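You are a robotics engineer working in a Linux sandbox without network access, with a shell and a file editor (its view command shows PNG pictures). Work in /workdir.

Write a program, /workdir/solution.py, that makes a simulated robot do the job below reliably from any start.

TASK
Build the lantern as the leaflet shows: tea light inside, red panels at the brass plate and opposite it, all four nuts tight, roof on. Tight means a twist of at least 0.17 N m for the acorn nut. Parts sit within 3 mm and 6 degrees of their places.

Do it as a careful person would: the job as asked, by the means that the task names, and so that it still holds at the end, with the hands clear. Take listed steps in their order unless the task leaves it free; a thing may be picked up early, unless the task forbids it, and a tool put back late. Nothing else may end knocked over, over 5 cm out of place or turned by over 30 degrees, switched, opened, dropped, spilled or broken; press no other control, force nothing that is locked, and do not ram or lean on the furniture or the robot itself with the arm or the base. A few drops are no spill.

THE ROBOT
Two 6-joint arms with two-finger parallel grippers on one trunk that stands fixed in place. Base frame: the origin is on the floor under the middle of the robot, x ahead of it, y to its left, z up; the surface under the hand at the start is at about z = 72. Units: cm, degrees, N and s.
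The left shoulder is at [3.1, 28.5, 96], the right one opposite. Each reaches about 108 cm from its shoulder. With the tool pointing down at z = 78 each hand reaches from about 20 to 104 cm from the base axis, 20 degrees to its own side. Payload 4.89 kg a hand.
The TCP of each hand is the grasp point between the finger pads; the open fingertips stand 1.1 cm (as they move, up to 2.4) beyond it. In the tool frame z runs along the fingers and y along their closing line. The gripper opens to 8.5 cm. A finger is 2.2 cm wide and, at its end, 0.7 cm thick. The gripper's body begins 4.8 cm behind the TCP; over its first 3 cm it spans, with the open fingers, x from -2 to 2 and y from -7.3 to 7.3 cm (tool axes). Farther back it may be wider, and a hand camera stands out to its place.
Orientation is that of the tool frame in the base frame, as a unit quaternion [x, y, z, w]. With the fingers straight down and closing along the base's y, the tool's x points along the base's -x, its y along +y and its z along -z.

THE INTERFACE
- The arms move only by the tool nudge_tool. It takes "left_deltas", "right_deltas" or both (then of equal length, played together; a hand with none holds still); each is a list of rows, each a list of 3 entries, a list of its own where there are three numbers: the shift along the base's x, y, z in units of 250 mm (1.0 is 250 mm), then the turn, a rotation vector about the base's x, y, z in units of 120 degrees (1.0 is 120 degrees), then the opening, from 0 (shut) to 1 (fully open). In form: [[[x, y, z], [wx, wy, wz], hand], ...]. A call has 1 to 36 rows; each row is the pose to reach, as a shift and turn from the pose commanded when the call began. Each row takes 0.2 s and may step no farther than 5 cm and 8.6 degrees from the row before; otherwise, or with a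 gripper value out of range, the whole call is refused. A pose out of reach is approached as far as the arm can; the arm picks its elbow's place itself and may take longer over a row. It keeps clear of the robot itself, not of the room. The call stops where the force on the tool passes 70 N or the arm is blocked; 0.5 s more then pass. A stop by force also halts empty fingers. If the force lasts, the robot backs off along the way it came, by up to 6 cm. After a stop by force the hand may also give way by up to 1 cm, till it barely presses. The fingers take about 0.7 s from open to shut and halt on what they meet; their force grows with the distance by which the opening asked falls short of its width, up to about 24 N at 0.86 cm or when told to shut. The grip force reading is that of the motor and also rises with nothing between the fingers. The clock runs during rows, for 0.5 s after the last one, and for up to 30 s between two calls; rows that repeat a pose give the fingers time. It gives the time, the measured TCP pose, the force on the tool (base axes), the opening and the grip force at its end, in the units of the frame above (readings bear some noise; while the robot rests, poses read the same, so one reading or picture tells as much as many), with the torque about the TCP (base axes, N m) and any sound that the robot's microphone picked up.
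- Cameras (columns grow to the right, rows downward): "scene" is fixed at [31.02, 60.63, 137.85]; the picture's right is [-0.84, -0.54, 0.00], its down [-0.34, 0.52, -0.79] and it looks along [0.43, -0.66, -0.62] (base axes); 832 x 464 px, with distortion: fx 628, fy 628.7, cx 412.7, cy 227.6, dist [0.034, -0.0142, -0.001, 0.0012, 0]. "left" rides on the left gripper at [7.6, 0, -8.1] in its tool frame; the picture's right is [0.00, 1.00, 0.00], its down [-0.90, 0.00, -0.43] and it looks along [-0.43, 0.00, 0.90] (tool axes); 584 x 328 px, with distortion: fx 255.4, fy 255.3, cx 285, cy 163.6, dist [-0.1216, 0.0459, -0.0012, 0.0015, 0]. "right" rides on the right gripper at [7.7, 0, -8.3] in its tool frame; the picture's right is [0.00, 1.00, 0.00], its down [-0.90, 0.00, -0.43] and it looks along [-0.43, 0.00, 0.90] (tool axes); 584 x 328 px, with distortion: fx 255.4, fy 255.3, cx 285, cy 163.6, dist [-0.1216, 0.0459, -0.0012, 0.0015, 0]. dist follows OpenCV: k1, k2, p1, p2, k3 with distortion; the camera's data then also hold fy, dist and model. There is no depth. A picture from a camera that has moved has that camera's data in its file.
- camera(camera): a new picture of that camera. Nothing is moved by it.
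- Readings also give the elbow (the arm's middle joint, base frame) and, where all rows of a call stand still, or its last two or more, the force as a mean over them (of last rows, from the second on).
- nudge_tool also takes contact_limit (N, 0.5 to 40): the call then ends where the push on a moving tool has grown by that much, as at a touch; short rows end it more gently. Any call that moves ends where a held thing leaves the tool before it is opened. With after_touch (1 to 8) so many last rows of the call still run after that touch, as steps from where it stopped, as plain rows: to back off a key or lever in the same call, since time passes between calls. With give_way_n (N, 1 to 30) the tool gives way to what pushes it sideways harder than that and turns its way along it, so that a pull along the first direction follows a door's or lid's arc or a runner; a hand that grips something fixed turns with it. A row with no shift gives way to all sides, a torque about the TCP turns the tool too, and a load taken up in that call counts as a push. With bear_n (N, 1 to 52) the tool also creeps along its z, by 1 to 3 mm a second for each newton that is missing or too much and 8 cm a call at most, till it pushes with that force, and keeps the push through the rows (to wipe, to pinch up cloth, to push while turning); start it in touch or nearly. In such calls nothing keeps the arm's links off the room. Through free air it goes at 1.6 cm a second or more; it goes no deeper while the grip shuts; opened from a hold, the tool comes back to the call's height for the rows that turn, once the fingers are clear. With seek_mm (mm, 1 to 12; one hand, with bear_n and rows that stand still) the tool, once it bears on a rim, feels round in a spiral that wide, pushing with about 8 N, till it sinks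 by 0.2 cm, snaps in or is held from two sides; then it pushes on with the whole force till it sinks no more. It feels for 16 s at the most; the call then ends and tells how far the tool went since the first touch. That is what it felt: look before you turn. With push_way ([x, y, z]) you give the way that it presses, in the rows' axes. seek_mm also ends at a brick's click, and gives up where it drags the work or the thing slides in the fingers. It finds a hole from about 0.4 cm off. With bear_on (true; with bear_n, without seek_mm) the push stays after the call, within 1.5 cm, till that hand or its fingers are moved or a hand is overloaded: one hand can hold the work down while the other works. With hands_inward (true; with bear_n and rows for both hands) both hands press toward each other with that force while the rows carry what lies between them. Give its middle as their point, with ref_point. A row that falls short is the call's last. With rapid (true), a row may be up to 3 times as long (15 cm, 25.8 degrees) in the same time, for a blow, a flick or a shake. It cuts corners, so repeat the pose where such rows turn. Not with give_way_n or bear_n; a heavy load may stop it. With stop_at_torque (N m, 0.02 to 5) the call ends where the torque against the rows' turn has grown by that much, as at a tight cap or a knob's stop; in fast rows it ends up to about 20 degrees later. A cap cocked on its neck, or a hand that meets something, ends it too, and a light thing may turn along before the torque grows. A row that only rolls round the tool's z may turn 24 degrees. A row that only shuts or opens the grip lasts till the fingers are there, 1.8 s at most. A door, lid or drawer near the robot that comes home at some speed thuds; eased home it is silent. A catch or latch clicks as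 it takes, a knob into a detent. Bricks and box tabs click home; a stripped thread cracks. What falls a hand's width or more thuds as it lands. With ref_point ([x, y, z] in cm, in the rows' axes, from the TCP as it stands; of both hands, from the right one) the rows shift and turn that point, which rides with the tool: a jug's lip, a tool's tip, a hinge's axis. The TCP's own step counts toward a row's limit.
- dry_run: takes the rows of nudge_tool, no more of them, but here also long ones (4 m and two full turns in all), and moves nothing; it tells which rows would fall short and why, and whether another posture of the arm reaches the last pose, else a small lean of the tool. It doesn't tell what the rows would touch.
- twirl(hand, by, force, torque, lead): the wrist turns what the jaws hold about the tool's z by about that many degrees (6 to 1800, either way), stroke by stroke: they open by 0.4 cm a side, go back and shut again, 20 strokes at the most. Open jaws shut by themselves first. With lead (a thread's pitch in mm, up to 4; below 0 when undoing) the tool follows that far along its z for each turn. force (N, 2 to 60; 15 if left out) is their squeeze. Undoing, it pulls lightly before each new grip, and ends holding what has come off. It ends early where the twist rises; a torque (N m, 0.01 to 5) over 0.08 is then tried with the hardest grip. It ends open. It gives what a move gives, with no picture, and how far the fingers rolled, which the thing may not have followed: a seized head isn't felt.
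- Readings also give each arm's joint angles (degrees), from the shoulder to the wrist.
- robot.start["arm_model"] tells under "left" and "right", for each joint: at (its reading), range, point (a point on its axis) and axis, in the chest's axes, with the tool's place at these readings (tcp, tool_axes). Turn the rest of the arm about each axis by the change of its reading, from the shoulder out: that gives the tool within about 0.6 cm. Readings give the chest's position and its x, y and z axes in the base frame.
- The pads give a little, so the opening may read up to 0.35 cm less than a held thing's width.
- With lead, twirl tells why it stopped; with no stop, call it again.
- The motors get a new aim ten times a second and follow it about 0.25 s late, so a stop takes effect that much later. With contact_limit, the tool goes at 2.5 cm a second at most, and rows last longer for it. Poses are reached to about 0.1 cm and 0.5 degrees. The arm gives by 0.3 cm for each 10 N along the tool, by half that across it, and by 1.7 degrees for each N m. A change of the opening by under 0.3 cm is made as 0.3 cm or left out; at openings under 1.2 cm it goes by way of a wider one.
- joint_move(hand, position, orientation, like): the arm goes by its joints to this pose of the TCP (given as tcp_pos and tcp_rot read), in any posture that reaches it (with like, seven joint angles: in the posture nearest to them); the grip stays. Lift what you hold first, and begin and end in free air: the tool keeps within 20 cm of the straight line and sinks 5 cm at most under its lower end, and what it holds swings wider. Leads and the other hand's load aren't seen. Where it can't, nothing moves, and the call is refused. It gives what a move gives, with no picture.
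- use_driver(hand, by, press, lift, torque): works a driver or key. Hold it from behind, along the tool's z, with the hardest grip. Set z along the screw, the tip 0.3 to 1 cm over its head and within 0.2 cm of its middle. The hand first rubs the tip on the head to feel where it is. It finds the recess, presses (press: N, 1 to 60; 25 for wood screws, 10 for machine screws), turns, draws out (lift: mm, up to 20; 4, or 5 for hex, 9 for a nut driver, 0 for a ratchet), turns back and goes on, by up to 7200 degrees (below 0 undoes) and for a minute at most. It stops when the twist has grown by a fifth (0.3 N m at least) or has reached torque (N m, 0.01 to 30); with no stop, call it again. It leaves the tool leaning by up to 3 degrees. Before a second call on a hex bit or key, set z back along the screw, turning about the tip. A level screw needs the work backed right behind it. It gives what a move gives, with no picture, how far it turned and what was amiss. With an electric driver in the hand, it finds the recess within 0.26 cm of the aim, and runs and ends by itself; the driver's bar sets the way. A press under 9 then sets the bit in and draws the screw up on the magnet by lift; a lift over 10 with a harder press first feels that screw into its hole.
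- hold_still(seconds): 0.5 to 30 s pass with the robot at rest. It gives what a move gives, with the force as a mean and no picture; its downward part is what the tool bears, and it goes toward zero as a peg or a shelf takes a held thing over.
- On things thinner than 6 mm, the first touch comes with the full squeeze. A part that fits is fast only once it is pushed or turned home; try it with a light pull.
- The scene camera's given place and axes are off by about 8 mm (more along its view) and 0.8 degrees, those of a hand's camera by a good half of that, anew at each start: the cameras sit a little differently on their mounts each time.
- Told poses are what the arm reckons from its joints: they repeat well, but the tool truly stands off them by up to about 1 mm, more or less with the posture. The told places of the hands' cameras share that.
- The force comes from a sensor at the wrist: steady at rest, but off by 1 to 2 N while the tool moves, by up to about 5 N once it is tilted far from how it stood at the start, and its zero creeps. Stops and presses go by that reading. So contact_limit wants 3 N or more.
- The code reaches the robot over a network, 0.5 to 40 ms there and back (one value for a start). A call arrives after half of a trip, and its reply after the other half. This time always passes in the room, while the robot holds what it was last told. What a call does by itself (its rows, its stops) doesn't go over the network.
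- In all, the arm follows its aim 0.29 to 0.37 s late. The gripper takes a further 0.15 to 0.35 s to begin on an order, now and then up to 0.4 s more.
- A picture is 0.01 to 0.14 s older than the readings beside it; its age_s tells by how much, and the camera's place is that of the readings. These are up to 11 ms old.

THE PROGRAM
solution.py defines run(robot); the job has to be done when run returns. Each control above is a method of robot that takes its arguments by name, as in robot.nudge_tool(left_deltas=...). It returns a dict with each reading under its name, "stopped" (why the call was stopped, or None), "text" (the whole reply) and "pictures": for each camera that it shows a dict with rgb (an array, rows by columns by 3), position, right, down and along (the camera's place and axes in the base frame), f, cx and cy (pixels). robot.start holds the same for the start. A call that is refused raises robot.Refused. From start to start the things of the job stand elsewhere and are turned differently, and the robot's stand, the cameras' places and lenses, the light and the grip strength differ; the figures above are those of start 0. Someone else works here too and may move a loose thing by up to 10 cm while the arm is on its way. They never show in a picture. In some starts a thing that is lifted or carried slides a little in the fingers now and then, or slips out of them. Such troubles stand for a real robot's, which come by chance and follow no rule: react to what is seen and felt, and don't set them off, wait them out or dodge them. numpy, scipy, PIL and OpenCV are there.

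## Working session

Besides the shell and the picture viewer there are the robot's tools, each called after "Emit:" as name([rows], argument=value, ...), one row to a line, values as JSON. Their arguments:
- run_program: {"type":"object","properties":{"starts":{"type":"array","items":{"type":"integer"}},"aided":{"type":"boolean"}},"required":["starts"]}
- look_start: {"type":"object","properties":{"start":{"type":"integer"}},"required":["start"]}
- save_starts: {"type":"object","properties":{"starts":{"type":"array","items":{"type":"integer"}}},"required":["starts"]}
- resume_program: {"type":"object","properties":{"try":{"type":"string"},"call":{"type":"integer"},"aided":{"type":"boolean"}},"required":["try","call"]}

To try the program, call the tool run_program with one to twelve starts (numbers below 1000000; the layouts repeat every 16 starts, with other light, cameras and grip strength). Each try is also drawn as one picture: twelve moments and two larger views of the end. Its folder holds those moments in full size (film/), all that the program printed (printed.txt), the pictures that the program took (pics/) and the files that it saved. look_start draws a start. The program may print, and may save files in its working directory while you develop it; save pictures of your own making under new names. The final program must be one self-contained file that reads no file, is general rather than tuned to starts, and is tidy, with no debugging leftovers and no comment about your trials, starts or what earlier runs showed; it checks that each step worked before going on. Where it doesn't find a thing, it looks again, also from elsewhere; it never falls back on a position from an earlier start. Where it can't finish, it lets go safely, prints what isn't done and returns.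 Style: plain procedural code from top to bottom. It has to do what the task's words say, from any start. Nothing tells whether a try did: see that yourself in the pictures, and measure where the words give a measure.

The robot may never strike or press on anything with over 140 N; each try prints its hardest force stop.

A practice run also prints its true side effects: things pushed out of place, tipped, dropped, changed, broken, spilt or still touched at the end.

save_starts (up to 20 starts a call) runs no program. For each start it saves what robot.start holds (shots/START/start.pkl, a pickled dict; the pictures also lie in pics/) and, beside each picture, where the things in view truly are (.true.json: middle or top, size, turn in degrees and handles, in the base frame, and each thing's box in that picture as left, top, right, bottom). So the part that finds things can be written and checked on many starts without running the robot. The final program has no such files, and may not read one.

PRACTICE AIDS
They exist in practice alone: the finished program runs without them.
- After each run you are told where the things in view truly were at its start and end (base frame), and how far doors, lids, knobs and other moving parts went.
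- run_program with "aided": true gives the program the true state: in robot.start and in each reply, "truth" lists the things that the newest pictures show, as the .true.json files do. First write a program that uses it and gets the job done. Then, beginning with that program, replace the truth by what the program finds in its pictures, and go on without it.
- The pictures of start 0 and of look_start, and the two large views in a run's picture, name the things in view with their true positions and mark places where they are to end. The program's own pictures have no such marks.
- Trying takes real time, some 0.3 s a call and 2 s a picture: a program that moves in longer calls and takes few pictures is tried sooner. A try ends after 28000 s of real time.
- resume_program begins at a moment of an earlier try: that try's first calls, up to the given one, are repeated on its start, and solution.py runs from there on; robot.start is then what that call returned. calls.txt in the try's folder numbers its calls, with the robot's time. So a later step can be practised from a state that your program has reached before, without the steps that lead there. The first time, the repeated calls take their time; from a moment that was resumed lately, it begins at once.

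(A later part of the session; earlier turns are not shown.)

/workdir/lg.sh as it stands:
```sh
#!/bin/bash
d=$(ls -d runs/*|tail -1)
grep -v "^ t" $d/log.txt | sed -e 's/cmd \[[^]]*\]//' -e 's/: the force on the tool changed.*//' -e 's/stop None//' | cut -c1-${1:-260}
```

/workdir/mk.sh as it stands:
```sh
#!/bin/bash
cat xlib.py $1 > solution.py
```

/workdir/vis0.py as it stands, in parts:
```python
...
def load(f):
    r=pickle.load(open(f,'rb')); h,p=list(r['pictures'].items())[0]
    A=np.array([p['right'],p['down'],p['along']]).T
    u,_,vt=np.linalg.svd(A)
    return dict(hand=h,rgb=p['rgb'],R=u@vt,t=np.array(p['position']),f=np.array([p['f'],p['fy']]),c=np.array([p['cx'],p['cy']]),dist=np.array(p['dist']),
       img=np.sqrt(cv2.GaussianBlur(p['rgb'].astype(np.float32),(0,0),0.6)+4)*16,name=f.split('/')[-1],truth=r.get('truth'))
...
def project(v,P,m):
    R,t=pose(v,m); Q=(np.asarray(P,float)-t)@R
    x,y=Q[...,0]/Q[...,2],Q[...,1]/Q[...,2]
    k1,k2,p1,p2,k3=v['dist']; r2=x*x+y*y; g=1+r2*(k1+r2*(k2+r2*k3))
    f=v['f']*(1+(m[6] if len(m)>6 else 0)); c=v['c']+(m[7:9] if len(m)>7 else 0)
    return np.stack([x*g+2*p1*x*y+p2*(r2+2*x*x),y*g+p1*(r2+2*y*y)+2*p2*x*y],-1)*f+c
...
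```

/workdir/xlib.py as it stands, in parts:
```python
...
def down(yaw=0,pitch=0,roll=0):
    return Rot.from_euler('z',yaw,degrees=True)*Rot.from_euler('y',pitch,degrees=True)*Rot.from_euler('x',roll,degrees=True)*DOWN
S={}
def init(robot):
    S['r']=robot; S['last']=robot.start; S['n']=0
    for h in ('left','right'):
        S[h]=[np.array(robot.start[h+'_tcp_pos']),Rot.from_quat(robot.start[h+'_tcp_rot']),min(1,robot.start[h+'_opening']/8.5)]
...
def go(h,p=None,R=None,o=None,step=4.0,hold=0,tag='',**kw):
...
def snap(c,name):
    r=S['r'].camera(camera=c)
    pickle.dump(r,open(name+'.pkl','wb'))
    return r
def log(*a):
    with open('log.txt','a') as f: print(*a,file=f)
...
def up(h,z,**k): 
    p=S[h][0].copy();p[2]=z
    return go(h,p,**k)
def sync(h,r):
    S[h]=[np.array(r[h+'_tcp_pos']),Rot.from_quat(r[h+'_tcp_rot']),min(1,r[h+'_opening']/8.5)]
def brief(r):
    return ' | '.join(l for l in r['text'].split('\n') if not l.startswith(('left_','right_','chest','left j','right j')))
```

Emit:
resume_program(try="runs/008_start2", call=177, aided=true)

```text
start 2: the program ran to its end; ended at 631 s after 39 calls; force stops 0; side effects: none; picture: runs/009_start2/film.png
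truly, at the start (base frame, cm): electric tea light middle [64.5, -27.7, 74.7], turned -90.0 degrees; grooved post middle [64.0, 6.8, 77.7], turned -90.0 degrees; grooved post middle [70.0, 6.8, 77.7], turned -90.0 degrees; grooved post middle [76.0, 6.8, 77.7], turned -90.0 degrees; grooved post middle [82.0, 6.8, 77.7], turned -90.0 degrees; star panel middle [64.0, 18.3, 77.3], turned -90.0 degrees; star panel middle [76.0, 18.3, 77.3], turned -90.0 degrees; tree panel middle [70.0, 18.3, 77.3], turned -90.0 degrees; tree panel middle [82.0, 18.3, 77.3], turned -90.0 degrees; top frame middle [78.0, -35.2, 74.5], turned -90.0 degrees; lantern roof middle [63.0, -36.1, 75.4], turned -143.0 degrees; acorn nut middle [59.3, -21.8, 74.1], turned 135.0 degrees; acorn nut middle [73.2, -26.2, 74.1], turned 3.0 degrees; acorn nut middle [75.5, -18.3, 74.1], turned 158.0 degrees; acorn nut middle [80.8, -19.1, 74.1], turned -155.0 degrees; lantern base middle [71.0, -8.2, 79.0], turned -90.0 degrees
truly, at the end (base frame, cm): electric tea light middle [71.1, -8.1, 75.9], turned -91.0 degrees; grooved post middle [66.3, -3.3, 78.9], turned -91.0 degrees; grooved post middle [66.1, -12.9, 78.9], turned -91.0 degrees; grooved post middle [75.9, -3.5, 78.9], turned -92.0 degrees; grooved post middle [75.7, -13.1, 78.9], turned -91.0 degrees; star panel middle [75.9, -8.4, 79.1], turned -91.0 degrees; star panel middle [66.3, -8.1, 79.1], turned -91.0 degrees; tree panel middle [71.0, -13.1, 79.1], turned 179.0 degrees; tree panel middle [71.2, -3.3, 79.1], turned 179.0 degrees; top frame middle [71.0, -8.2, 84.1], turned -91.0 degrees; lantern roof middle [63.0, -36.1, 75.4], turned -143.0 degrees; acorn nut middle [66.3, -3.3, 85.7], turned 23.0 degrees; acorn nut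 middle [66.1, -12.9, 85.7], turned -118.0 degrees; acorn nut middle [80.8, -19.1, 74.1], turned -155.0 degrees; lantern base middle [71.0, -8.2, 79.0], turned -91.0 degrees; lantern board middle [73.0, -8.2, 73.3], turned -90.0 degrees
```

```bash
cd /workdir; ./lg.sh 230
```

```text
Y 80 [-0.03, 0.04, 0.03] [([66.1, -13.0, 85.7], -74.0), ([71.0, -8.2, 79.0], -91.0)]
Y 70 [-0.04, -0.01, 0.06] [-0.4, 0.4, 0.8] [([66.1, -13.0, 85.7], -84.0), ([71.0, -8.2, 79.0], -91.0)] 1
Y 60 [-0.17, -0.03, 0.11] [-0.2, 0.9, 0.9] [([66.1, -13.0, 85.7], -94.0), ([71.0, -8.2, 79.0], -91.0)] 9
Y 50 [-0.08, -0.14, 0.16] [-1.0, 0.5, 0.3] [([66.1, -13.0, 85.7], -104.0), ([71.0, -8.2, 79.0], -91.0)] 6
Y 40 [-0.09, -0.14, 0.22] [-0.9, 0.8, 0.7] [([66.1, -13.0, 85.7], -111.0), ([71.0, -8.2, 79.0], -91.0)] 4
Y 30 [-0.06, 0.06, 0.19] [0.3, 0.4, 0.3] [([66.1, -13.0, 85.7], -112.0), ([71.0, -8.2, 79.0], -91.0)] 2
Y 20 [-0.05, -0.1, 0.15] [-0.9, 0.4, 0.4] [([66.1, -13.0, 85.7], -112.0), ([71.0, -8.2, 79.0], -91.0)] 9
Y 10 [-0.08, 0.02, 0.14] [0.3, 0.4, 0.7] [([66.1, -13.0, 85.7], -112.0), ([71.0, -8.2, 79.0], -91.0)] 7
Y 0 [-0.04, -0.14, 0.21] [-2.4, 2.7, 0.8] [([66.1, -13.0, 85.7], -113.0), ([71.0, -8.2, 79.0], -91.0)] 4
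Y -10 [-0.04, -0.08, 0.24] [-0.4, 0.1, 0.3] [([66.1, -12.9, 85.7], -114.0), ([71.0, -8.2, 79.0], -91.0)] 2
Y -20 [-0.12, -0.01, 0.21] [-0.2, 0.8, 1.1] [([66.1, -12.9, 85.7], -115.0), ([71.0, -8.2, 79.0], -91.0)] 0
Y -30 [-0.07, 0.0, 0.13] [0.0, 0.4, 0.9] [([66.1, -12.9, 85.7], -115.0), ([71.0, -8.2, 79.0], -91.0)] 7
Y -40 [-0.01, -0.02, 0.09] [-0.2, 0.0, 0.5] [([66.1, -12.9, 85.7], -115.0), ([71.0, -8.2, 79.0], -91.0)] 5
Y -50 [-0.03, -0.02, 0.33] [-0.4, 0.5, 0.5] [([66.1, -12.9, 85.7], -117.0), ([71.0, -8.2, 79.0], -91.0)] 2
Y -60 [-0.03, -0.06, 0.21] [-0.3, -1.0, 1.0] [([66.1, -12.9, 85.7], -118.0), ([71.0, -8.2, 79.0], -91.0)] 0
Y -70 [-0.06, -0.1, 0.21] [-1.2, 0.3, 0.3] [([66.1, -12.9, 85.7], -118.0), ([71.0, -8.2, 79.0], -91.0)] 7
Y -80 [-0.03, -0.07, 0.14] [-0.8, 0.0, 0.6] [([66.1, -12.9, 85.7], -118.0), ([71.0, -8.2, 79.0], -91.0)] 5
[([66.1, -12.9, 85.7], -118.0), ([71.0, -8.2, 79.0], -91.0)]
```

```bash
cd /workdir; cat > e8.py <<'E'
def nutyaw(h,sg):
    r=S['r'].camera(camera=h)
    return [(t['centre'],t['yaw']) for t in r['truth'] if ('nut' in t['name'] and sg*(t['centre'][1]+8)>0 and t['centre'][2]>80)]
def run(robot):
    B=np.array([71,-8.2,0])
    robot.start=robot.hold_still(seconds=0.5)
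    init(robot)
    h='right'
    for sg,ts in ((-1,(0.18,0.2,0.25,0.3,0.4,0.6)),(1,(0.25,0.3,0.4))):
        up(h,92); go(h,B+[-4.8,4.8*sg,92],down(0),4)
        up(h,87.3); log(nutyaw(h,sg))
        for t in ts:
            r=robot.twirl(hand=h,by=180,torque=t,force=60,lead=1); log('Y',t,r[h+'_ft_torque'],r[h+'_tcp_pos'],nutyaw(h,sg),brief(r)[12:])
        sync(h,r)
E
./mk.sh e8.py
```

```text
(no output)
```

Emit:
resume_program(try="runs/008_start2", call=177, aided=true)

```text
start 2: the program ran to its end; ended at 740 s after 27 calls; force stops 0; side effects: none; picture: runs/010_start2/film.png
truly, at the start (base frame, cm): electric tea light middle [64.5, -27.7, 74.7], turned -90.0 degrees; grooved post middle [64.0, 6.8, 77.7], turned -90.0 degrees; grooved post middle [70.0, 6.8, 77.7], turned -90.0 degrees; grooved post middle [76.0, 6.8, 77.7], turned -90.0 degrees; grooved post middle [82.0, 6.8, 77.7], turned -90.0 degrees; star panel middle [64.0, 18.3, 77.3], turned -90.0 degrees; star panel middle [76.0, 18.3, 77.3], turned -90.0 degrees; tree panel middle [70.0, 18.3, 77.3], turned -90.0 degrees; tree panel middle [82.0, 18.3, 77.3], turned -90.0 degrees; top frame middle [78.0, -35.2, 74.5], turned -90.0 degrees; lantern roof middle [63.0, -36.1, 75.4], turned -143.0 degrees; acorn nut middle [59.3, -21.8, 74.1], turned 135.0 degrees; acorn nut middle [73.2, -26.2, 74.1], turned 3.0 degrees; acorn nut middle [75.5, -18.3, 74.1], turned 158.0 degrees; acorn nut middle [80.8, -19.1, 74.1], turned -155.0 degrees; lantern base middle [71.0, -8.2, 79.0], turned -90.0 degrees
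truly, at the end (base frame, cm): grooved post middle [66.3, -3.3, 78.9], turned -91.0 degrees; grooved post middle [66.1, -12.9, 78.9], turned -91.0 degrees; grooved post middle [75.9, -3.5, 78.9], turned -92.0 degrees; grooved post middle [75.7, -13.1, 78.9], turned -91.0 degrees; star panel middle [75.9, -8.4, 79.1], turned -91.0 degrees; star panel middle [66.3, -8.1, 79.1], turned -91.0 degrees; tree panel middle [71.0, -13.1, 79.1], turned 179.0 degrees; tree panel middle [71.2, -3.3, 79.1], turned 179.0 degrees; top frame middle [71.0, -8.2, 84.1], turned -91.0 degrees; lantern roof middle [63.0, -36.1, 75.4], turned -143.0 degrees; acorn nut middle [66.3, -3.3, 85.7], turned 20.0 degrees; acorn nut middle [66.1, -12.9, 85.7], turned -120.0 degrees; lantern base middle [71.0, -8.2, 79.0], turned -91.0 degrees; lantern board middle [73.0, -8.2, 73.3], turned -90.0 degrees; napkin middle [65.4, 40.5, 73.9], its own corners [[57.6, 49.6, 72.5], [58.2, 33.2, 72.5], [72.9, 32.0, 73.6], [72.2, 46.5, 72.5]], 35% lying open; white bin middle [65.2, 40.5, 74.0], turned -90.0 degrees
```

```bash
cd /workdir; ./lg.sh 330
```

```text
[([66.1, -13.0, 85.7], -74.0)]
Y 0.18 [-0.12, -0.01, 0.0] [66.15, -12.99, 87.37] [([66.1, -13.0, 85.7], -99.0)] 8 | fingers rolled: 18.0 | strokes: 2 | stopped: the twist at the wrist rose to the torque asked for
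Y 0.2 [-0.03, -0.07, 0.02] [66.15, -13.0, 87.39] [([66.1, -13.0, 85.7], -103.0)] 8 | fingers rolled: 0.0 | strokes: 2 | stopped: the twist at the wrist rose to the torque asked for
Y 0.25 [-0.06, -0.05, 0.0] [66.16, -13.0, 87.4] [([66.1, -13.0, 85.7], -109.0)] 6 | fingers rolled: 0.0 | strokes: 2 | stopped: the twist at the wrist rose to the torque asked for
Y 0.3 [-0.17, 0.01, 0.01] [66.17, -12.99, 87.41] [([66.1, -12.9, 85.7], -115.0)] 1 | fingers rolled: 0.0 | strokes: 2 | stopped: the twist at the wrist rose to the torque asked for
Y 0.4 [-0.09, -0.08, 0.01] [66.15, -12.99, 87.42] [([66.1, -12.9, 85.7], -118.0)] 6 | fingers rolled: 0.0 | strokes: 2 | stopped: the twist at the wrist rose to the torque asked for
Y 0.6 [-0.07, -0.08, 0.01] [66.18, -13.0, 87.44] [([66.1, -12.9, 85.7], -120.0)] 7 | fingers rolled: 180.0 | strokes: 3
[([66.3, -3.3, 85.7], 23.0)]
Y 0.25 [-0.1, -0.02, 0.03] [66.14, -3.34, 87.3] [([66.3, -3.3, 85.7], 23.0)] 0 | fingers rolled: 0.0 | strokes: 2 | stopped: the twist at the wrist rose to the torque asked for
Y 0.3 [-0.1, -0.09, 0.01] [66.14, -3.33, 87.32] [([66.3, -3.3, 85.7], 23.0)] 4 | fingers rolled: 0.0 | strokes: 2 | stopped: the twist at the wrist rose to the torque asked for
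Y 0.4 [-0.1, -0.01, -0.01] [66.28, -3.32, 87.3] [([66.3, -3.3, 85.7], 20.0)] 7 | fingers rolled: 42.0 | strokes: 2 | stopped: the twist at the wrist rose to the torque asked for
```

```bash
cd /workdir
cat > e9.py <<'E'
W={}
def see(c,tag,h=None):
    r=S['r'].camera(camera=c)
    W['t']=r['truth']
    last=S['last']
    W.setdefault('log',[]).append((tag,h,{k:v for k,v in last.items() if k not in('pictures','truth')},r['truth']))
    pickle.dump(W['log'],open('w.pkl','wb'))
    return r['truth']
def near(name,p):
    c=[t for t in W['t'] if name in t['name']]
    return min(c,key=lambda t:np.linalg.norm(np.array(t['centre'][:2])-p[:2])) if c else None
def trip(h,name,p,yaw,o,dz,via,lift):
    go(h,[p[0],p[1],92],down(yaw),o); see(h,'far '+name,h)
    t=near(name,p)
    if t is None or t['tilt']>5: up(h,95); return
    p=np.array(t['centre']); z=t['foot_top_z'][0]+dz
    if name=='frame': p=p+[0,-4.75,0]
    go(h,[p[0],p[1],z+5]); see(h,'near '+name,h)
    r=up(h,z,contact_limit=6)
    if r['stopped']: up(h,95); return
    go(h,o=0); see(h,'grip '+name,h)
    r=up(h,lift); see(h,'lift '+name,h)
    if r['stopped']: return
    r=go(h,[via[0],via[1],lift]); see(h,'carry '+name,h)
    if r['stopped']: return
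    r=go(h,[p[0],p[1],lift]); see(h,'back '+name,h)
    if r['stopped']: return
    up(h,z+3); up(h,z-.3,contact_limit=4); go(h,o=o); up(h,95)
def run(robot):
    init(robot)
    T=robot.start['truth']; W['t']=T
    F=np.array([t for t in T if 'frame' in t['name']][0]['centre']); B=F-[7,-27,0]
    get=lambda n:np.array(min([t for t in T if n in t['name']],key=lambda t:t['centre'][0])['centre'])
    go('left',[55,40,102]); h='right'
    trip(h,'tea',get('tea'),0,6,3.1,B+[-5,0,0],92)
    trip(h,'nut',get('nut'),0,4,2.8,B+[-5,0,0],92)
    trip(h,'frame',get('frame'),0,5.2,1.8,B+[-5,-5,0],92)
    trip(h,'roof',get('roof'),0,4,5.5,B+[-5,0,0],94)
    go(h,[55,-40,100]); h='left'
    trip(h,'post',get('post'),0,4.5,9,B+[-5,5,0],96)
    trip(h,'star',get('star'),90,2.5,8.8,B+[-5,5,0],96)
E
./mk.sh e9.py
```

```text
(no output)
```

Emit:
run_program(starts=[18,22,26,27,34,38,42,43], aided=true)

```text
start 18: the program ran to its end; ended at 113 s after 96 calls; force stops 0; side effects: none; picture: runs/011_start18/film.png
truly, at the start (base frame, cm): electric tea light middle [64.5, -27.7, 74.7], turned -90.0 degrees; grooved post middle [64.0, 6.8, 77.7], turned -90.0 degrees; grooved post middle [70.0, 6.8, 77.7], turned -90.0 degrees; grooved post middle [76.0, 6.8, 77.7], turned -90.0 degrees; grooved post middle [82.0, 6.8, 77.7], turned -90.0 degrees; star panel middle [64.0, 18.3, 77.3], turned -90.0 degrees; star panel middle [76.0, 18.3, 77.3], turned -90.0 degrees; tree panel middle [70.0, 18.3, 77.3], turned -90.0 degrees; tree panel middle [82.0, 18.3, 77.3], turned -90.0 degrees; top frame middle [78.0, -35.2, 74.5], turned -90.0 degrees; lantern roof middle [63.0, -36.1, 75.4], turned -143.0 degrees; acorn nut middle [59.3, -21.8, 74.1],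 turned 135.0 degrees; acorn nut middle [73.2, -26.2, 74.1], turned 3.0 degrees; acorn nut middle [75.5, -18.3, 74.1], turned 158.0 degrees; acorn nut middle [80.8, -19.1, 74.1], turned -155.0 degrees; napkin middle [65.4, 40.5, 73.9], its own corners [[57.6, 49.6, 72.5], [58.2, 33.2, 72.5], [72.8, 32.0, 73.6], [72.2, 46.5, 72.5]], 35% lying open
truly, at the end (base frame, cm): electric tea light middle [64.5, -27.7, 74.7], turned -90.0 degrees; grooved post middle [64.0, 6.8, 77.7], turned -90.0 degrees; grooved post middle [70.0, 6.8, 77.7], turned -90.0 degrees; grooved post middle [76.0, 6.8, 77.7], turned -90.0 degrees; grooved post middle [82.0, 6.8, 77.7], turned -90.0 degrees; star panel middle [67.1, 18.3, 77.4], turned -90.0 degrees; star panel middle [76.0, 18.3, 77.3], turned -90.0 degrees; tree panel middle [70.3, 18.3, 77.3], turned -90.0 degrees; tree panel middle [82.0, 18.3, 77.3], turned -90.0 degrees; top frame middle [78.0, -35.3, 74.5], turned -90.0 degrees; lantern roof middle [63.0, -36.2, 75.4], turned -140.0 degrees; acorn nut middle [59.4, -21.8, 74.1], turned 135.0 degrees; acorn nut middle [73.2, -26.2, 74.1], turned 3.0 degrees; acorn nut middle [75.5, -18.3, 74.1], turned 158.0 degrees; acorn nut middle [80.8, -19.1, 74.1], turned -155.0 degrees; napkin middle [65.4, 40.5, 73.9], its own corners [[57.6, 49.6, 72.5], [58.2, 33.2, 72.5], [72.8, 32.0, 73.6], [72.2, 46.5, 72.5]], 35% lying open

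start 22: the program ran to its end; ended at 122 s after 104 calls; force stops 0; side effects: none; picture: runs/011_start22/film.png
truly, at the start (base frame, cm): electric tea light middle [58.2, -17.8, 73.8], turned 108.0 degrees; grooved post middle [69.0, 16.8, 77.7], turned -90.0 degrees; grooved post middle [75.0, 16.8, 77.7], turned -90.0 degrees; grooved post middle [81.0, 16.8, 77.7], turned -90.0 degrees; grooved post middle [87.0, 16.8, 77.7], turned -90.0 degrees; star panel middle [69.0, 28.3, 77.3], turned -90.0 degrees; star panel middle [81.0, 28.3, 77.3], turned -90.0 degrees; tree panel middle [75.0, 28.3, 77.3], turned -90.0 degrees; tree panel middle [87.0, 28.3, 77.3], turned -90.0 degrees; top frame middle [83.0, -25.2, 74.5], turned -90.0 degrees; lantern roof middle [64.6, -29.6, 75.4], turned -154.0 degrees; acorn nut middle [65.0, -11.8, 74.1], turned 97.0 degrees; acorn nut middle [75.0, -10.7, 74.1], turned -90.0 degrees; acorn nut middle [80.0, -12.1, 74.1], turned 95.0 degrees; acorn nut middle [89.9, -12.4, 74.1], turned -176.0 degrees; lantern base middle [76.0, 1.8, 79.0], turned -90.0 degrees
truly, at the end (base frame, cm): electric tea light middle [58.3, -17.8, 73.8], turned 108.0 degrees; grooved post middle [69.0, 16.7, 77.7], turned -90.0 degrees; grooved post middle [75.0, 16.8, 77.7], turned -90.0 degrees; grooved post middle [81.0, 16.8, 77.7], turned -90.0 degrees; grooved post middle [87.0, 16.8, 77.7], turned -90.0 degrees; star panel middle [69.0, 28.3, 77.3], turned -90.0 degrees; star panel middle [81.0, 28.3, 77.3], turned -90.0 degrees; tree panel middle [75.0, 28.3, 77.3], turned -90.0 degrees; tree panel middle [87.0, 28.3, 77.3], turned -90.0 degrees; top frame middle [83.0, -25.1, 74.5], turned -90.0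 degrees; lantern roof middle [64.5, -29.6, 75.4], turned -154.0 degrees; acorn nut middle [65.0, -11.8, 74.1], turned 98.0 degrees; acorn nut middle [75.0, -10.7, 74.1], turned -90.0 degrees; acorn nut middle [80.0, -12.1, 74.1], turned 95.0 degrees; napkin middle [70.4, 50.5, 73.9], its own corners [[62.6, 59.6, 72.5], [63.2, 43.2, 72.5], [77.9, 42.0, 73.6], [77.2, 56.5, 72.5]], 35% lying open; white bin middle [70.2, 50.5, 74.0], turned -90.0 degrees

start 26: the program ran to its end; ended at 122 s after 104 calls; force stops 0; side effects: none; picture: runs/011_start26/film.png
truly, at the start (base frame, cm): electric tea light middle [66.1, -21.0, 74.7], turned -90.0 degrees; grooved post middle [69.0, 16.8, 77.7], turned -90.0 degrees; grooved post middle [75.0, 16.8, 77.7], turned -90.0 degrees; grooved post middle [81.0, 16.8, 77.7], turned -90.0 degrees; grooved post middle [87.0, 16.8, 77.7], turned -90.0 degrees; star panel middle [69.0, 28.3, 77.3], turned -90.0 degrees; star panel middle [81.0, 28.3, 77.3], turned -90.0 degrees; tree panel middle [75.0, 28.3, 77.3], turned -90.0 degrees; tree panel middle [87.0, 28.3, 77.3], turned -90.0 degrees; top frame middle [83.0, -25.2, 74.5], turned -90.0 degrees; lantern roof middle [66.1, -32.7, 75.4], turned 78.0 degrees; acorn nut middle [69.0, -10.7, 74.1], turned -90.0 degrees; acorn nut middle [75.4, -11.8, 74.1], turned -135.0 degrees; acorn nut middle [81.0, -10.7, 74.1], turned -90.0 degrees; acorn nut middle [91.0, -9.6, 74.1], turned 21.0 degrees; lantern base middle [76.0, 1.8, 79.0], turned -90.0 degrees
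truly, at the end (base frame, cm): electric tea light middle [66.1, -21.0, 74.7], turned -90.0 degrees; grooved post middle [69.0, 16.7, 77.7], turned -90.0 degrees; grooved post middle [75.0, 16.8, 77.7], turned -90.0 degrees; grooved post middle [81.0, 16.8, 77.7], turned -90.0 degrees; grooved post middle [87.0, 16.8, 77.7], turned -90.0 degrees; star panel middle [69.3, 28.3, 77.3], turned -90.0 degrees; star panel middle [81.0, 28.3, 77.3], turned -90.0 degrees; tree panel middle [75.0, 28.3, 77.3], turned -90.0 degrees; tree panel middle [87.0, 28.3, 77.3], turned -90.0 degrees; top frame middle [83.0, -25.2, 74.5], turned -90.0 degrees; lantern roof middle [66.0, -32.7, 75.4], turned 78.0 degrees; acorn nut middle [69.0, -10.7, 74.1], turned -90.0 degrees; acorn nut middle [75.4, -11.8, 74.1], turned -135.0 degrees; acorn nut middle [81.0, -10.7, 74.1], turned -90.0 degrees; acorn nut middle [91.0, -9.6, 74.1], turned 21.0 degrees; napkin middle [70.4, 50.5, 73.9], its own corners [[62.6, 59.6, 72.5], [63.2, 43.2, 72.5], [77.9, 42.0, 73.6], [77.2, 56.5, 72.5]], 35% lying open

start 27: the program ran to its end; ended at 124 s after 104 calls; force stops 0; side effects: none; picture: runs/011_start27/film.png
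truly, at the start (base frame, cm): electric tea light middle [62.2, -15.6, 74.7], turned -99.0 degrees; grooved post middle [64.0, 16.8, 77.7], turned -90.0 degrees; grooved post middle [70.0, 16.8, 77.7], turned -90.0 degrees; grooved post middle [76.0, 16.8, 77.7], turned -90.0 degrees; grooved post middle [82.0, 16.8, 77.7], turned -90.0 degrees; star panel middle [64.0, 28.3, 77.3], turned -90.0 degrees; star panel middle [76.0, 28.3, 77.3], turned -90.0 degrees; tree panel middle [70.0, 28.3, 77.3], turned -90.0 degrees; tree panel middle [82.0, 28.3, 77.3], turned -90.0 degrees; top frame middle [78.0, -25.2, 74.5], turned -90.0 degrees; lantern roof middle [50.6, -29.6, 74.5], turned -118.0 degrees; acorn nut middle [64.0, -10.7, 74.1], turned -90.0 degrees; acorn nut middle [69.0, -11.1, 74.1], turned -100.0 degrees; acorn nut middle [74.7, -8.3, 74.1], turned -63.0 degrees; acorn nut middle [82.0, -10.7, 74.1], turned -90.0 degrees; napkin middle [65.4, 50.5, 73.9], its own corners [[57.6, 59.6, 72.5], [58.2, 43.2, 72.5], [72.9, 42.0, 73.6], [72.2, 56.5, 72.5]], 35% lying open
truly, at the end (base frame, cm): electric tea light middle [62.2, -15.5, 74.7], turned -99.0 degrees; grooved post middle [64.0, 16.8, 77.7], turned -90.0 degrees; grooved post middle [70.0, 16.8, 77.7], turned -90.0 degrees; grooved post middle [76.0, 16.8, 77.7], turned -90.0 degrees; grooved post middle [82.0, 16.8, 77.7], turned -90.0 degrees; star panel middle [64.2, 28.3, 77.3], turned -90.0 degrees; star panel middle [76.0, 28.3, 77.3], turned -90.0 degrees; tree panel middle [70.0, 28.3, 77.3], turned -90.0 degrees; tree panel middle [82.0, 28.3, 77.3], turned -90.0 degrees; top frame middle [78.0, -25.2, 74.5], turned -90.0 degrees; lantern roof middle [50.6, -29.6, 74.5], turned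 -118.0 degrees; acorn nut middle [64.1, -10.7, 74.1], turned -90.0 degrees; acorn nut middle [69.0, -11.1, 74.1], turned -100.0 degrees; acorn nut middle [74.7, -8.3, 74.1], turned -63.0 degrees; acorn nut middle [82.0, -10.7, 74.1], turned -90.0 degrees; napkin middle [65.4, 50.5, 73.9], its own corners [[57.6, 59.6, 72.5], [58.2, 43.2, 72.5], [72.9, 42.0, 73.6], [72.2, 56.5, 72.5]], 35% lying open

start 34: the program ran to its end; ended at 113 s after 96 calls; force stops 0; side effects: none; picture: runs/011_start34/film.png
truly, at the start (base frame, cm): electric tea light middle [64.5, -27.7, 74.7], turned -90.0 degrees; grooved post middle [64.0, 6.8, 77.7], turned -90.0 degrees; grooved post middle [70.0, 6.8, 77.7], turned -90.0 degrees; grooved post middle [76.0, 6.8, 77.7], turned -90.0 degrees; grooved post middle [82.0, 6.8, 77.7], turned -90.0 degrees; star panel middle [64.0, 18.3, 77.3], turned -90.0 degrees; star panel middle [76.0, 18.3, 77.3], turned -90.0 degrees; tree panel middle [70.0, 18.3, 77.3], turned -90.0 degrees; tree panel middle [82.0, 18.3, 77.3], turned -90.0 degrees; top frame middle [78.0, -35.2, 74.5], turned -90.0 degrees; lantern roof middle [63.0, -36.1, 75.4], turned -143.0 degrees; acorn nut middle [59.3, -21.8, 74.1], turned 135.0 degrees; acorn nut middle [73.2, -26.2, 74.1], turned 3.0 degrees; acorn nut middle [75.5, -18.3, 74.1], turned 158.0 degrees; acorn nut middle [80.8, -19.1, 74.1], turned -155.0 degrees; lantern base middle [71.0, -8.2, 79.0], turned -90.0 degrees
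truly, at the end (base frame, cm): electric tea light middle [64.5, -27.6, 74.7], turned -90.0 degrees; grooved post middle [64.0, 6.8, 77.7], turned -90.0 degrees; grooved post middle [70.0, 6.8, 77.7], turned -90.0 degrees; grooved post middle [76.0, 6.8, 77.7], turned -90.0 degrees; grooved post middle [82.0, 6.8, 77.7], turned -90.0 degrees; star panel middle [64.0, 18.2, 77.3], turned -90.0 degrees; star panel middle [76.0, 18.3, 77.3], turned -90.0 degrees; tree panel middle [70.0, 18.3, 77.3], turned -90.0 degrees; tree panel middle [82.0, 18.3, 77.3], turned -90.0 degrees; top frame middle [78.2, -36.5, 74.5], turned -90.0 degrees; lantern roof middle [63.0, -36.1, 75.4], turned -143.0 degrees; acorn nut middle [59.3, -21.8, 74.1], turned 135.0 degrees; acorn nut middle [73.2, -26.2, 74.1], turned 3.0 degrees; acorn nut middle [75.5, -18.3, 74.1], turned 158.0 degrees; acorn nut middle [80.8, -19.1, 74.1], turned -155.0 degrees; napkin middle [65.4, 40.5, 73.9], its own corners [[57.6, 49.6, 72.5], [58.2, 33.2, 72.5], [72.9, 32.0, 73.6], [72.2, 46.5, 72.5]], 35% lying open

start 38: the program ran to its end; ended at 121 s after 104 calls; force stops 0; side effects: none; picture: runs/011_start38/film.png
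truly, at the start (base frame, cm): electric tea light middle [58.2, -17.8, 73.8], turned 108.0 degrees; grooved post middle [69.0, 16.8, 77.7], turned -90.0 degrees; grooved post middle [75.0, 16.8, 77.7], turned -90.0 degrees; grooved post middle [81.0, 16.8, 77.7], turned -90.0 degrees; grooved post middle [87.0, 16.8, 77.7], turned -90.0 degrees; star panel middle [69.0, 28.3, 77.3], turned -90.0 degrees; star panel middle [81.0, 28.3, 77.3], turned -90.0 degrees; tree panel middle [75.0, 28.3, 77.3], turned -90.0 degrees; tree panel middle [87.0, 28.3, 77.3], turned -90.0 degrees; top frame middle [83.0, -25.2, 74.5], turned -90.0 degrees; lantern roof middle [64.6, -29.6, 75.4], turned -153.0 degrees; acorn nut middle [65.0, -11.8, 74.1], turned 97.0 degrees; acorn nut middle [75.0, -10.7, 74.1], turned -90.0 degrees; acorn nut middle [80.0, -12.1, 74.1], turned 95.0 degrees; acorn nut middle [89.9, -12.4, 74.1], turned -176.0 degrees; lantern base middle [76.0, 1.8, 79.0], turned -90.0 degrees
truly, at the end (base frame, cm): electric tea light middle [58.3, -17.8, 73.8], turned 108.0 degrees; grooved post middle [69.1, 16.8, 77.7], turned -90.0 degrees; grooved post middle [75.0, 16.8, 77.7], turned -90.0 degrees; grooved post middle [81.0, 16.8, 77.7], turned -90.0 degrees; grooved post middle [87.0, 16.8, 77.7], turned -90.0 degrees; star panel middle [69.0, 28.3, 77.3], turned -90.0 degrees; star panel middle [81.0, 28.3, 77.3], turned -90.0 degrees; tree panel middle [75.0, 28.3, 77.3], turned -90.0 degrees; tree panel middle [87.0, 28.3, 77.3], turned -90.0 degrees; top frame middle [83.0, -25.3, 74.5], turned -90.0 degrees; lantern roof middle [64.6, -29.6, 75.4], turned -154.0 degrees; acorn nut middle [65.0, -11.8, 74.1], turned 98.0 degrees; acorn nut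 middle [75.0, -10.7, 74.1], turned -90.0 degrees; acorn nut middle [80.0, -12.1, 74.1], turned 95.0 degrees; acorn nut middle [89.9, -12.4, 74.1], turned -176.0 degrees; napkin middle [70.4, 50.5, 73.9], its own corners [[62.6, 59.6, 72.5], [63.2, 43.2, 72.5], [77.8, 42.0, 73.6], [77.2, 56.5, 72.5]], 35% lying open

start 42: the program ran to its end; ended at 123 s after 104 calls; force stops 0; side effects: none; picture: runs/011_start42/film.png
truly, at the start (base frame, cm): electric tea light middle [66.1, -21.0, 74.7], turned -90.0 degrees; grooved post middle [69.0, 16.8, 77.7], turned -90.0 degrees; grooved post middle [75.0, 16.8, 77.7], turned -90.0 degrees; grooved post middle [81.0, 16.8, 77.7], turned -90.0 degrees; grooved post middle [87.0, 16.8, 77.7], turned -90.0 degrees; star panel middle [69.0, 28.3, 77.3], turned -90.0 degrees; star panel middle [81.0, 28.3, 77.3], turned -90.0 degrees; tree panel middle [75.0, 28.3, 77.3], turned -90.0 degrees; tree panel middle [87.0, 28.3, 77.3], turned -90.0 degrees; top frame middle [83.0, -25.2, 74.5], turned -90.0 degrees; lantern roof middle [66.1, -32.7, 75.4], turned 78.0 degrees; acorn nut middle [69.0, -10.7, 74.1], turned -90.0 degrees; acorn nut middle [75.4, -11.8, 74.1], turned -135.0 degrees; acorn nut middle [81.0, -10.7, 74.1], turned -90.0 degrees; acorn nut middle [91.0, -9.6, 74.1], turned 21.0 degrees; lantern base middle [76.0, 1.8, 79.0], turned -90.0 degrees
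truly, at the end (base frame, cm): electric tea light middle [66.1, -20.9, 74.7], turned -90.0 degrees; grooved post middle [69.0, 16.8, 77.7], turned -90.0 degrees; grooved post middle [75.0, 16.8, 77.7], turned -90.0 degrees; grooved post middle [81.0, 16.8, 77.7], turned -90.0 degrees; grooved post middle [87.0, 16.8, 77.7], turned -90.0 degrees; star panel middle [69.0, 28.3, 77.3], turned -90.0 degrees; star panel middle [81.0, 28.3, 77.3], turned -90.0 degrees; tree panel middle [75.0, 28.3, 77.3], turned -90.0 degrees; tree panel middle [87.0, 28.3, 77.3], turned -90.0 degrees; top frame middle [83.0, -25.1, 74.5], turned -90.0 degrees; lantern roof middle [66.1, -32.7, 75.4], turned 78.0 degrees; acorn nut middle [69.0, -10.7, 74.1], turned -90.0 degrees; acorn nut middle [75.4, -11.8, 74.1], turned -135.0 degrees; acorn nut middle [81.0, -10.7, 74.1], turned -90.0 degrees; acorn nut middle [91.0, -9.6, 74.1], turned 21.0 degrees; napkin middle [70.4, 50.5, 73.9], its own corners [[62.6, 59.6, 72.5], [63.2, 43.2, 72.5], [77.9, 42.0, 73.6], [77.2, 56.5, 72.5]], 35% lying open

start 43: the program ran to its end; ended at 122 s after 104 calls; force stops 0; side effects: none; picture: runs/011_start43/film.png
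truly, at the start (base frame, cm): electric tea light middle [62.2, -15.6, 74.7], turned -99.0 degrees; grooved post middle [64.0, 16.8, 77.7], turned -90.0 degrees; grooved post middle [70.0, 16.8, 77.7], turned -90.0 degrees; grooved post middle [76.0, 16.8, 77.7], turned -90.0 degrees; grooved post middle [82.0, 16.8, 77.7], turned -90.0 degrees; star panel middle [64.0, 28.3, 77.3], turned -90.0 degrees; star panel middle [76.0, 28.3, 77.3], turned -90.0 degrees; tree panel middle [70.0, 28.3, 77.3], turned -90.0 degrees; tree panel middle [82.0, 28.3, 77.3], turned -90.0 degrees; top frame middle [78.0, -25.2, 74.5], turned -90.0 degrees; lantern roof middle [50.6, -29.6, 74.5], turned -118.0 degrees; acorn nut middle [64.0, -10.7, 74.1], turned -90.0 degrees; acorn nut middle [69.0, -11.1, 74.1], turned -100.0 degrees; acorn nut middle [74.7, -8.3, 74.1], turned -63.0 degrees; acorn nut middle [82.0, -10.7, 74.1], turned -90.0 degrees; napkin middle [65.4, 50.5, 73.9], its own corners [[57.6, 59.6, 72.5], [58.2, 43.2, 72.5], [72.9, 42.0, 73.6], [72.2, 56.5, 72.5]], 35% lying open
truly, at the end (base frame, cm): electric tea light middle [62.2, -15.5, 74.7], turned -99.0 degrees; grooved post middle [64.0, 16.8, 77.7], turned -90.0 degrees; grooved post middle [70.0, 16.8, 77.7], turned -90.0 degrees; grooved post middle [76.0, 16.8, 77.7], turned -90.0 degrees; grooved post middle [82.0, 16.8, 77.7], turned -90.0 degrees; star panel middle [64.3, 28.3, 77.3], turned -90.0 degrees; star panel middle [76.0, 28.3, 77.3], turned -90.0 degrees; tree panel middle [70.0, 28.3, 77.3], turned -90.0 degrees; tree panel middle [82.0, 28.3, 77.3], turned -90.0 degrees; top frame middle [78.0, -25.2, 74.5], turned -90.0 degrees; lantern roof middle [50.7, -29.6, 74.5], turned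 -117.0 degrees; acorn nut middle [64.0, -10.7, 74.1], turned -90.0 degrees; acorn nut middle [69.0, -11.1, 74.1], turned -100.0 degrees; acorn nut middle [74.7, -8.3, 74.1], turned -63.0 degrees; acorn nut middle [82.0, -10.7, 74.1], turned -90.0 degrees; napkin middle [65.4, 50.5, 73.9], its own corners [[57.6, 59.6, 72.5], [58.2, 43.2, 72.5], [72.9, 42.0, 73.6], [72.2, 56.5, 72.5]], 35% lying open
```

```bash
cd /workdir
cat > an9.py <<'E'
import pickle,numpy as np,glob,sys
for d in sorted(glob.glob(f'runs/{sys.argv[1]}_*')):
    L=pickle.load(open(d+'/w.pkl','rb')); print('==',d)
    known=[];ref=None;gs=[]
    for tag,h,r,T in L:
        ph,name=tag.split(); p=np.array(r[h+'_tcp_pos'])
        c=[t for t in T if name in t['name']]
        held=min(c,key=lambda t:np.linalg.norm(np.array(t['centre'])-p)) if c and ph in('grip','lift','carry','back') else None
        if ph=='grip' and held: ref=(np.array(held['centre'])-p,held['yaw']); gs.append((name,r[h+'_opening'],r[h+'_gripper_force']))
        elif held and ref is not None:
            e=np.array(held['centre'])-p-ref[0]
            if np.abs(e).max()>0.2 or held['tilt']>1 or abs(held['yaw']-ref[1])>1 or r['stopped']: print('  ',tag,r['time_s'],e.round(2),held['yaw']-ref[1],held['tilt'],r[h+'_opening'],r['stopped'])
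        for t in T:
            if t is held or t['name'] in('napkin','white bin'): continue
            k=[x for x in known if x['name']==t['name']]
            n={'grooved post':4,'acorn nut':4,'star panel':2,'tree panel':2}.get(t['name'],1)
            dd=min([np.linalg.norm(np.array(x['centre'])-t['centre']) for x in k]+[99])
            if dd>0.4:
                if len(k)>=n: print('   MOVED',tag,r['time_s'],p,t['name'],t['centre'],t['tilt'],round(dd,1))
                known.append(t)
    print('  ',gs[0],gs[-1])
E
python3 an9.py 011
```

```text
== runs/011_start18
   carry roof 72.7 [0.1  0.08 0.02] 3.0 0 1.76 None
   back roof 75.8 [-0.01  0.06  0.06] 3.0 0 1.76 None
   lift star 113.2 [ 3.170e+00  1.000e-02 -1.416e+01] 0.0 47 0.0 stopped in row 4 (left hand): the held thing left the tool; the commanded pose is now the measured one
   ('tea', 3.64, 33.5) ('star', 0.28, 29.1)
== runs/011_start22
   carry frame 50.9 [-0.03 -0.04 -0.63] 0.0 1 3.48 None
   back frame 54.0 [-0.07  0.01 -0.63] 0.0 1 3.48 None
   ('tea', 3.64, 41.1) ('star', 0.29, 35.5)
== runs/011_start26
   ('tea', 3.64, 24.0) ('star', 0.27, 19.0)
== runs/011_start27
   ('tea', 3.6, 23.2) ('star', 0.28, 19.3)
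== runs/011_start34
   lift frame 52.6 [  0.2   -1.32 -14.6 ] 0.0 0 0.0 stopped in row 5 (right hand): the held thing left the tool; the commanded pose is now the measured one
   MOVED far roof 54.3 [ 62.99 -36.1   92.04] top frame [78.2, -36.5, 74.5] 0 1.3
   carry post 85.4 [ 0.02 -0.08 -0.22] 0.0 0 2.0 None
   back post 86.7 [ 0.02 -0.05 -0.2 ] 0.0 0 2.0 None
   ('tea', 3.63, 34.8) ('star', 0.28, 30.0)
== runs/011_start38
   ('tea', 3.65, 26.4) ('star', 0.28, 21.9)
== runs/011_start42
   ('tea', 3.65, 37.1) ('star', 0.29, 32.4)
== runs/011_start43
   back tea 14.1 [ 0.04  0.02 -0.44] 0.0 0 3.59 None
   back frame 54.0 [ 0.    0.04 -0.23] 0.0 0 3.49 None
   lift roof 70.0 [ 0.05 -0.03 -0.25] 1.0 0 1.76 None
   carry roof 72.5 [ 0.13  0.   -0.22] 1.0 0 1.76 None
   back roof 75.1 [ 0.09 -0.03 -0.21] 1.0 0 1.76 None
   ('tea', 3.59, 24.1) ('star', 0.27, 19.5)
```

```bash
cd /workdir
cat > e10.py <<'E'
def nutyaw(h,T):
    r=S['r'].camera(camera=h)
    return [(t['centre'][2],t['yaw']) for t in r['truth'] if 'nut' in t['name'] and np.linalg.norm(np.array(t['centre'][:2])-T[:2])<1]
def run(robot):
    init(robot)
    B=np.array([71,1.8,0])
    # gripper portraits
    go('right',[50,-14,92],down(0)); 
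    go('left',[45,20,100],down(0)); go('left',[45,14,100],down(-90)); go('left',[50,12,100],down(-90,-55))
    for o in (8.5,4,0):
        r=go('right',o=o,hold=3); snap('left','side%d'%o); pickle.dump({k:v for k,v in r.items() if 'tcp' in k},open('sidep%d.pk'%o,'wb'))
    go('right',R=down(90))
    for o in (0,4,8.5):
        r=go('right',o=o,hold=3); snap('left','front%d'%o); pickle.dump({k:v for k,v in r.items() if 'tcp' in k},open('frontp%d.pk'%o,'wb'))
    go('left',[50,20,100],down(-90)); go('left',[55,25,100],down()); go('right',[55,-35,100],down())
    h='left'
    for i,(sx,sy) in enumerate([(1,-1),(1,1),(-1,-1),(-1,1)]):
        P=B+[11-6*i,15,0]
        go(h,P+[0,0,95.5],down(),4.5); up(h,81.9); go(h,o=0,tag='grip post'); up(h,95.5)
        T=B+[4.8*sx,4.8*sy,0]
        go(h,T+[0,0,95.5])
        r=up(h,82,contact_limit=6,step=1,tag='post down')
        go(h,o=4.5); up(h,95.5)
    go(h,[55,35,102],down())
    h='right'
    G=np.array([0,-4.75,0])
    go(h,B+[7,-27,90]+G,down(),5.2); up(h,75.9); go(h,o=0,tag='grip frame'); up(h,90,tag='lifted')
    go(h,B+G+[0,0,90]); r=up(h,84,contact_limit=6,step=.3,tag='fr down')
    go(h,o=5); up(h,92)
    T=B+[-4.8,-4.8,0]
    go(h,[64,-10.7,92],down(),4); up(h,75.6); go(h,o=0,tag='grip nut'); up(h,90); go(h,T+[0,0,90])
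    r=up(h,86,contact_limit=3,step=.2,tag='nut down')
    for k in range(4):
        r=robot.twirl(hand=h,by=1800,lead=1,torque=0.1); log(brief(r),nutyaw(h,T))
        if r['stopped']: break
E
./mk.sh e10.py
```

```text
(no output)
```

Emit:
run_program(starts=[27], aided=true)

```text
start 27: the program ran to its end; ended at 300 s after 73 calls; force stops 0; side effects: none; picture: runs/012_start27/film.png
truly, at the start (base frame, cm): electric tea light middle [62.2, -15.6, 74.7], turned -99.0 degrees; grooved post middle [64.0, 16.8, 77.7], turned -90.0 degrees; grooved post middle [70.0, 16.8, 77.7], turned -90.0 degrees; grooved post middle [76.0, 16.8, 77.7], turned -90.0 degrees; grooved post middle [82.0, 16.8, 77.7], turned -90.0 degrees; star panel middle [64.0, 28.3, 77.3], turned -90.0 degrees; star panel middle [76.0, 28.3, 77.3], turned -90.0 degrees; tree panel middle [70.0, 28.3, 77.3], turned -90.0 degrees; tree panel middle [82.0, 28.3, 77.3], turned -90.0 degrees; top frame middle [78.0, -25.2, 74.5], turned -90.0 degrees; lantern roof middle [50.6, -29.6, 74.5], turned -118.0 degrees; acorn nut middle [64.0, -10.7, 74.1], turned -90.0 degrees; acorn nut middle [69.0, -11.1, 74.1], turned -100.0 degrees; acorn nut middle [74.7, -8.3, 74.1], turned -63.0 degrees; acorn nut middle [82.0, -10.7, 74.1], turned -90.0 degrees; napkin middle [65.4, 50.5, 73.9], its own corners [[57.6, 59.6, 72.5], [58.2, 43.2, 72.5], [72.9, 42.0, 73.6], [72.2, 56.5, 72.5]], 35% lying open
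truly, at the end (base frame, cm): electric tea light middle [62.2, -15.6, 74.7], turned -99.0 degrees; grooved post middle [66.3, 6.7, 78.9], turned -91.0 degrees; grooved post middle [66.1, -2.9, 78.9], turned -91.0 degrees; grooved post middle [75.8, 6.5, 78.9], turned -91.0 degrees; grooved post middle [75.7, -3.1, 78.9], turned -91.0 degrees; star panel middle [64.0, 28.3, 77.3], turned -90.0 degrees; star panel middle [76.0, 28.3, 77.3], turned -90.0 degrees; tree panel middle [70.0, 28.3, 77.3], turned -90.0 degrees; tree panel middle [82.0, 28.3, 77.3], turned -90.0 degrees; top frame middle [71.0, 1.8, 84.1], turned -91.0 degrees; lantern roof middle [50.6, -29.6, 74.5], turned -118.0 degrees; acorn nut middle [66.1, -3.0, 85.7], turned -94.0 degrees; acorn nut middle [69.0, -11.1, 74.1], turned -100.0 degrees; acorn nut middle [74.7, -8.3, 74.1], turned -63.0 degrees; acorn nut middle [82.0, -10.7, 74.1], turned -90.0 degrees; lantern base middle [71.0, 1.8, 79.0], turned -91.0 degrees
```

```bash
cd /workdir; ./lg.sh 200 | grep -v "grip post"; d=$(ls -d runs/*|tail -1); tail -1 $d/calls.txt; cat > t2.py <<E
from vis0 import *
ims=[]
for n,o in (('side',4),('front',0),('front',4),('front',8)):
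    v=load(f'$d/{n}{o}.pkl'); r=pickle.load(open(f'$d/{n}p{o}.pk','rb'))
    R=Rot.from_quat(r['right_tcp_rot']).as_matrix(); p=np.array(r['right_tcp_pos'])
    ppc=20; a=np.arange(-11*ppc,11*ppc)/ppc; z=np.arange(-20*ppc,4*ppc)/ppc
    Z,A=np.meshgrid(z,a,indexing='ij')
    Q=np.stack([A,0*A,Z] if n=='side' else [0*A,A,Z],-1)
    uv=project(v,p+Q@R.T,np.zeros(6)).astype(np.float32)
    im=cv2.remap(v['rgb'],uv[...,0],uv[...,1],cv2.INTER_CUBIC)[:,:,::-1]
    im=(255*(im/255.)**0.6).astype(np.uint8).copy()
    for k in range(-10,11,2):
        for j in range(-20,4,2): cv2.circle(im,((k+11)*ppc,(j+20)*ppc),3 if k==0 or j==0 else 1,(0,0,255),-1)
    ims.append(im)
cv2.imwrite('v/a.png',np.hstack(ims))
E
python3 t2.py
```

```text
post down t 46.8 p [75.82, -3.02, 83.11]  q [0.002, 1.0, -0.001, 0.0] F [0.5, -0.2, 1.5] T [-0.02, 0.01, 0.01] o 1.99 g 23.5 stop stopped in row 14 (left hand)
post down t 63.6 p [75.78, 6.61, 83.14]  q [-0.003, 1.0, 0.001, 0.003] F [0.1, -0.5, 1.4] T [-0.04, 0.0, 0.0] o 1.99 g 24.0 stop stopped in row 14 (left hand)
post down t 82.5 p [66.17, -2.96, 83.12]  q [0.001, 1.0, -0.002, -0.002] F [0.9, -0.8, 1.8] T [0.05, 0.05, 0.01] o 1.99 g 24.2 stop stopped in row 14 (left hand)
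post down t 99.7 p [66.27, 6.61, 83.06]  q [0.002, 1.0, 0.001, 0.0] F [0.4, -0.6, 1.3] T [0.01, 0.03, 0.01] o 1.99 g 23.9 stop stopped in row 14 (left hand)
grip frame t 110.9 p [78.01, -29.87, 75.87]  q [-0.002, 1.0, 0.001, 0.0] F [-0.1, 0.2, -0.3] T [-0.02, 0.02, -0.01] o 3.46 g 23.8 
lifted t 112.3 p [77.97, -29.9, 90.01]  q [-0.002, 1.0, 0.001, 0.0] F [-0.1, 0.0, -0.9] T [-0.04, -0.01, 0.0] o 3.46 g 24.2 
fr down t 118.6 p [71.07, -2.95, 85.43]  q [-0.002, 1.0, 0.0, 0.0] F [-0.3, 0.0, 0.2] T [-0.02, -0.04, 0.02] o 3.46 g 23.7 stop stopped in row 18 (right hand)
grip nut t 125.6 p [63.97, -10.63, 75.66]  q [-0.002, 1.0, 0.001, -0.002] F [0.1, 0.3, 0.2] T [0.02, -0.04, 0.0] o 2.42 g 24.0 
nut down t 131.5 p [66.16, -2.99, 87.83]  q [-0.002, 1.0, 0.0, -0.002] F [0.5, -1.7, 0.2] T [0.03, 0.03, 0.01] o 2.42 g 23.8 stop stopped in row 13 (right hand)
time_s: 198.5 | fingers rolled: 1030.0 | strokes: 7 [(86.0, -40.0)]
time_s: 262.9 | fingers rolled: 900.0 | strokes: 6 [(85.8, 140.0)]
time_s: 299.7 | fingers rolled: 236.0 | strokes: 4 | stopped: the twist at the wrist rose to the torque asked for [(85.7, -94.0)]
73 299.8 s camera
```

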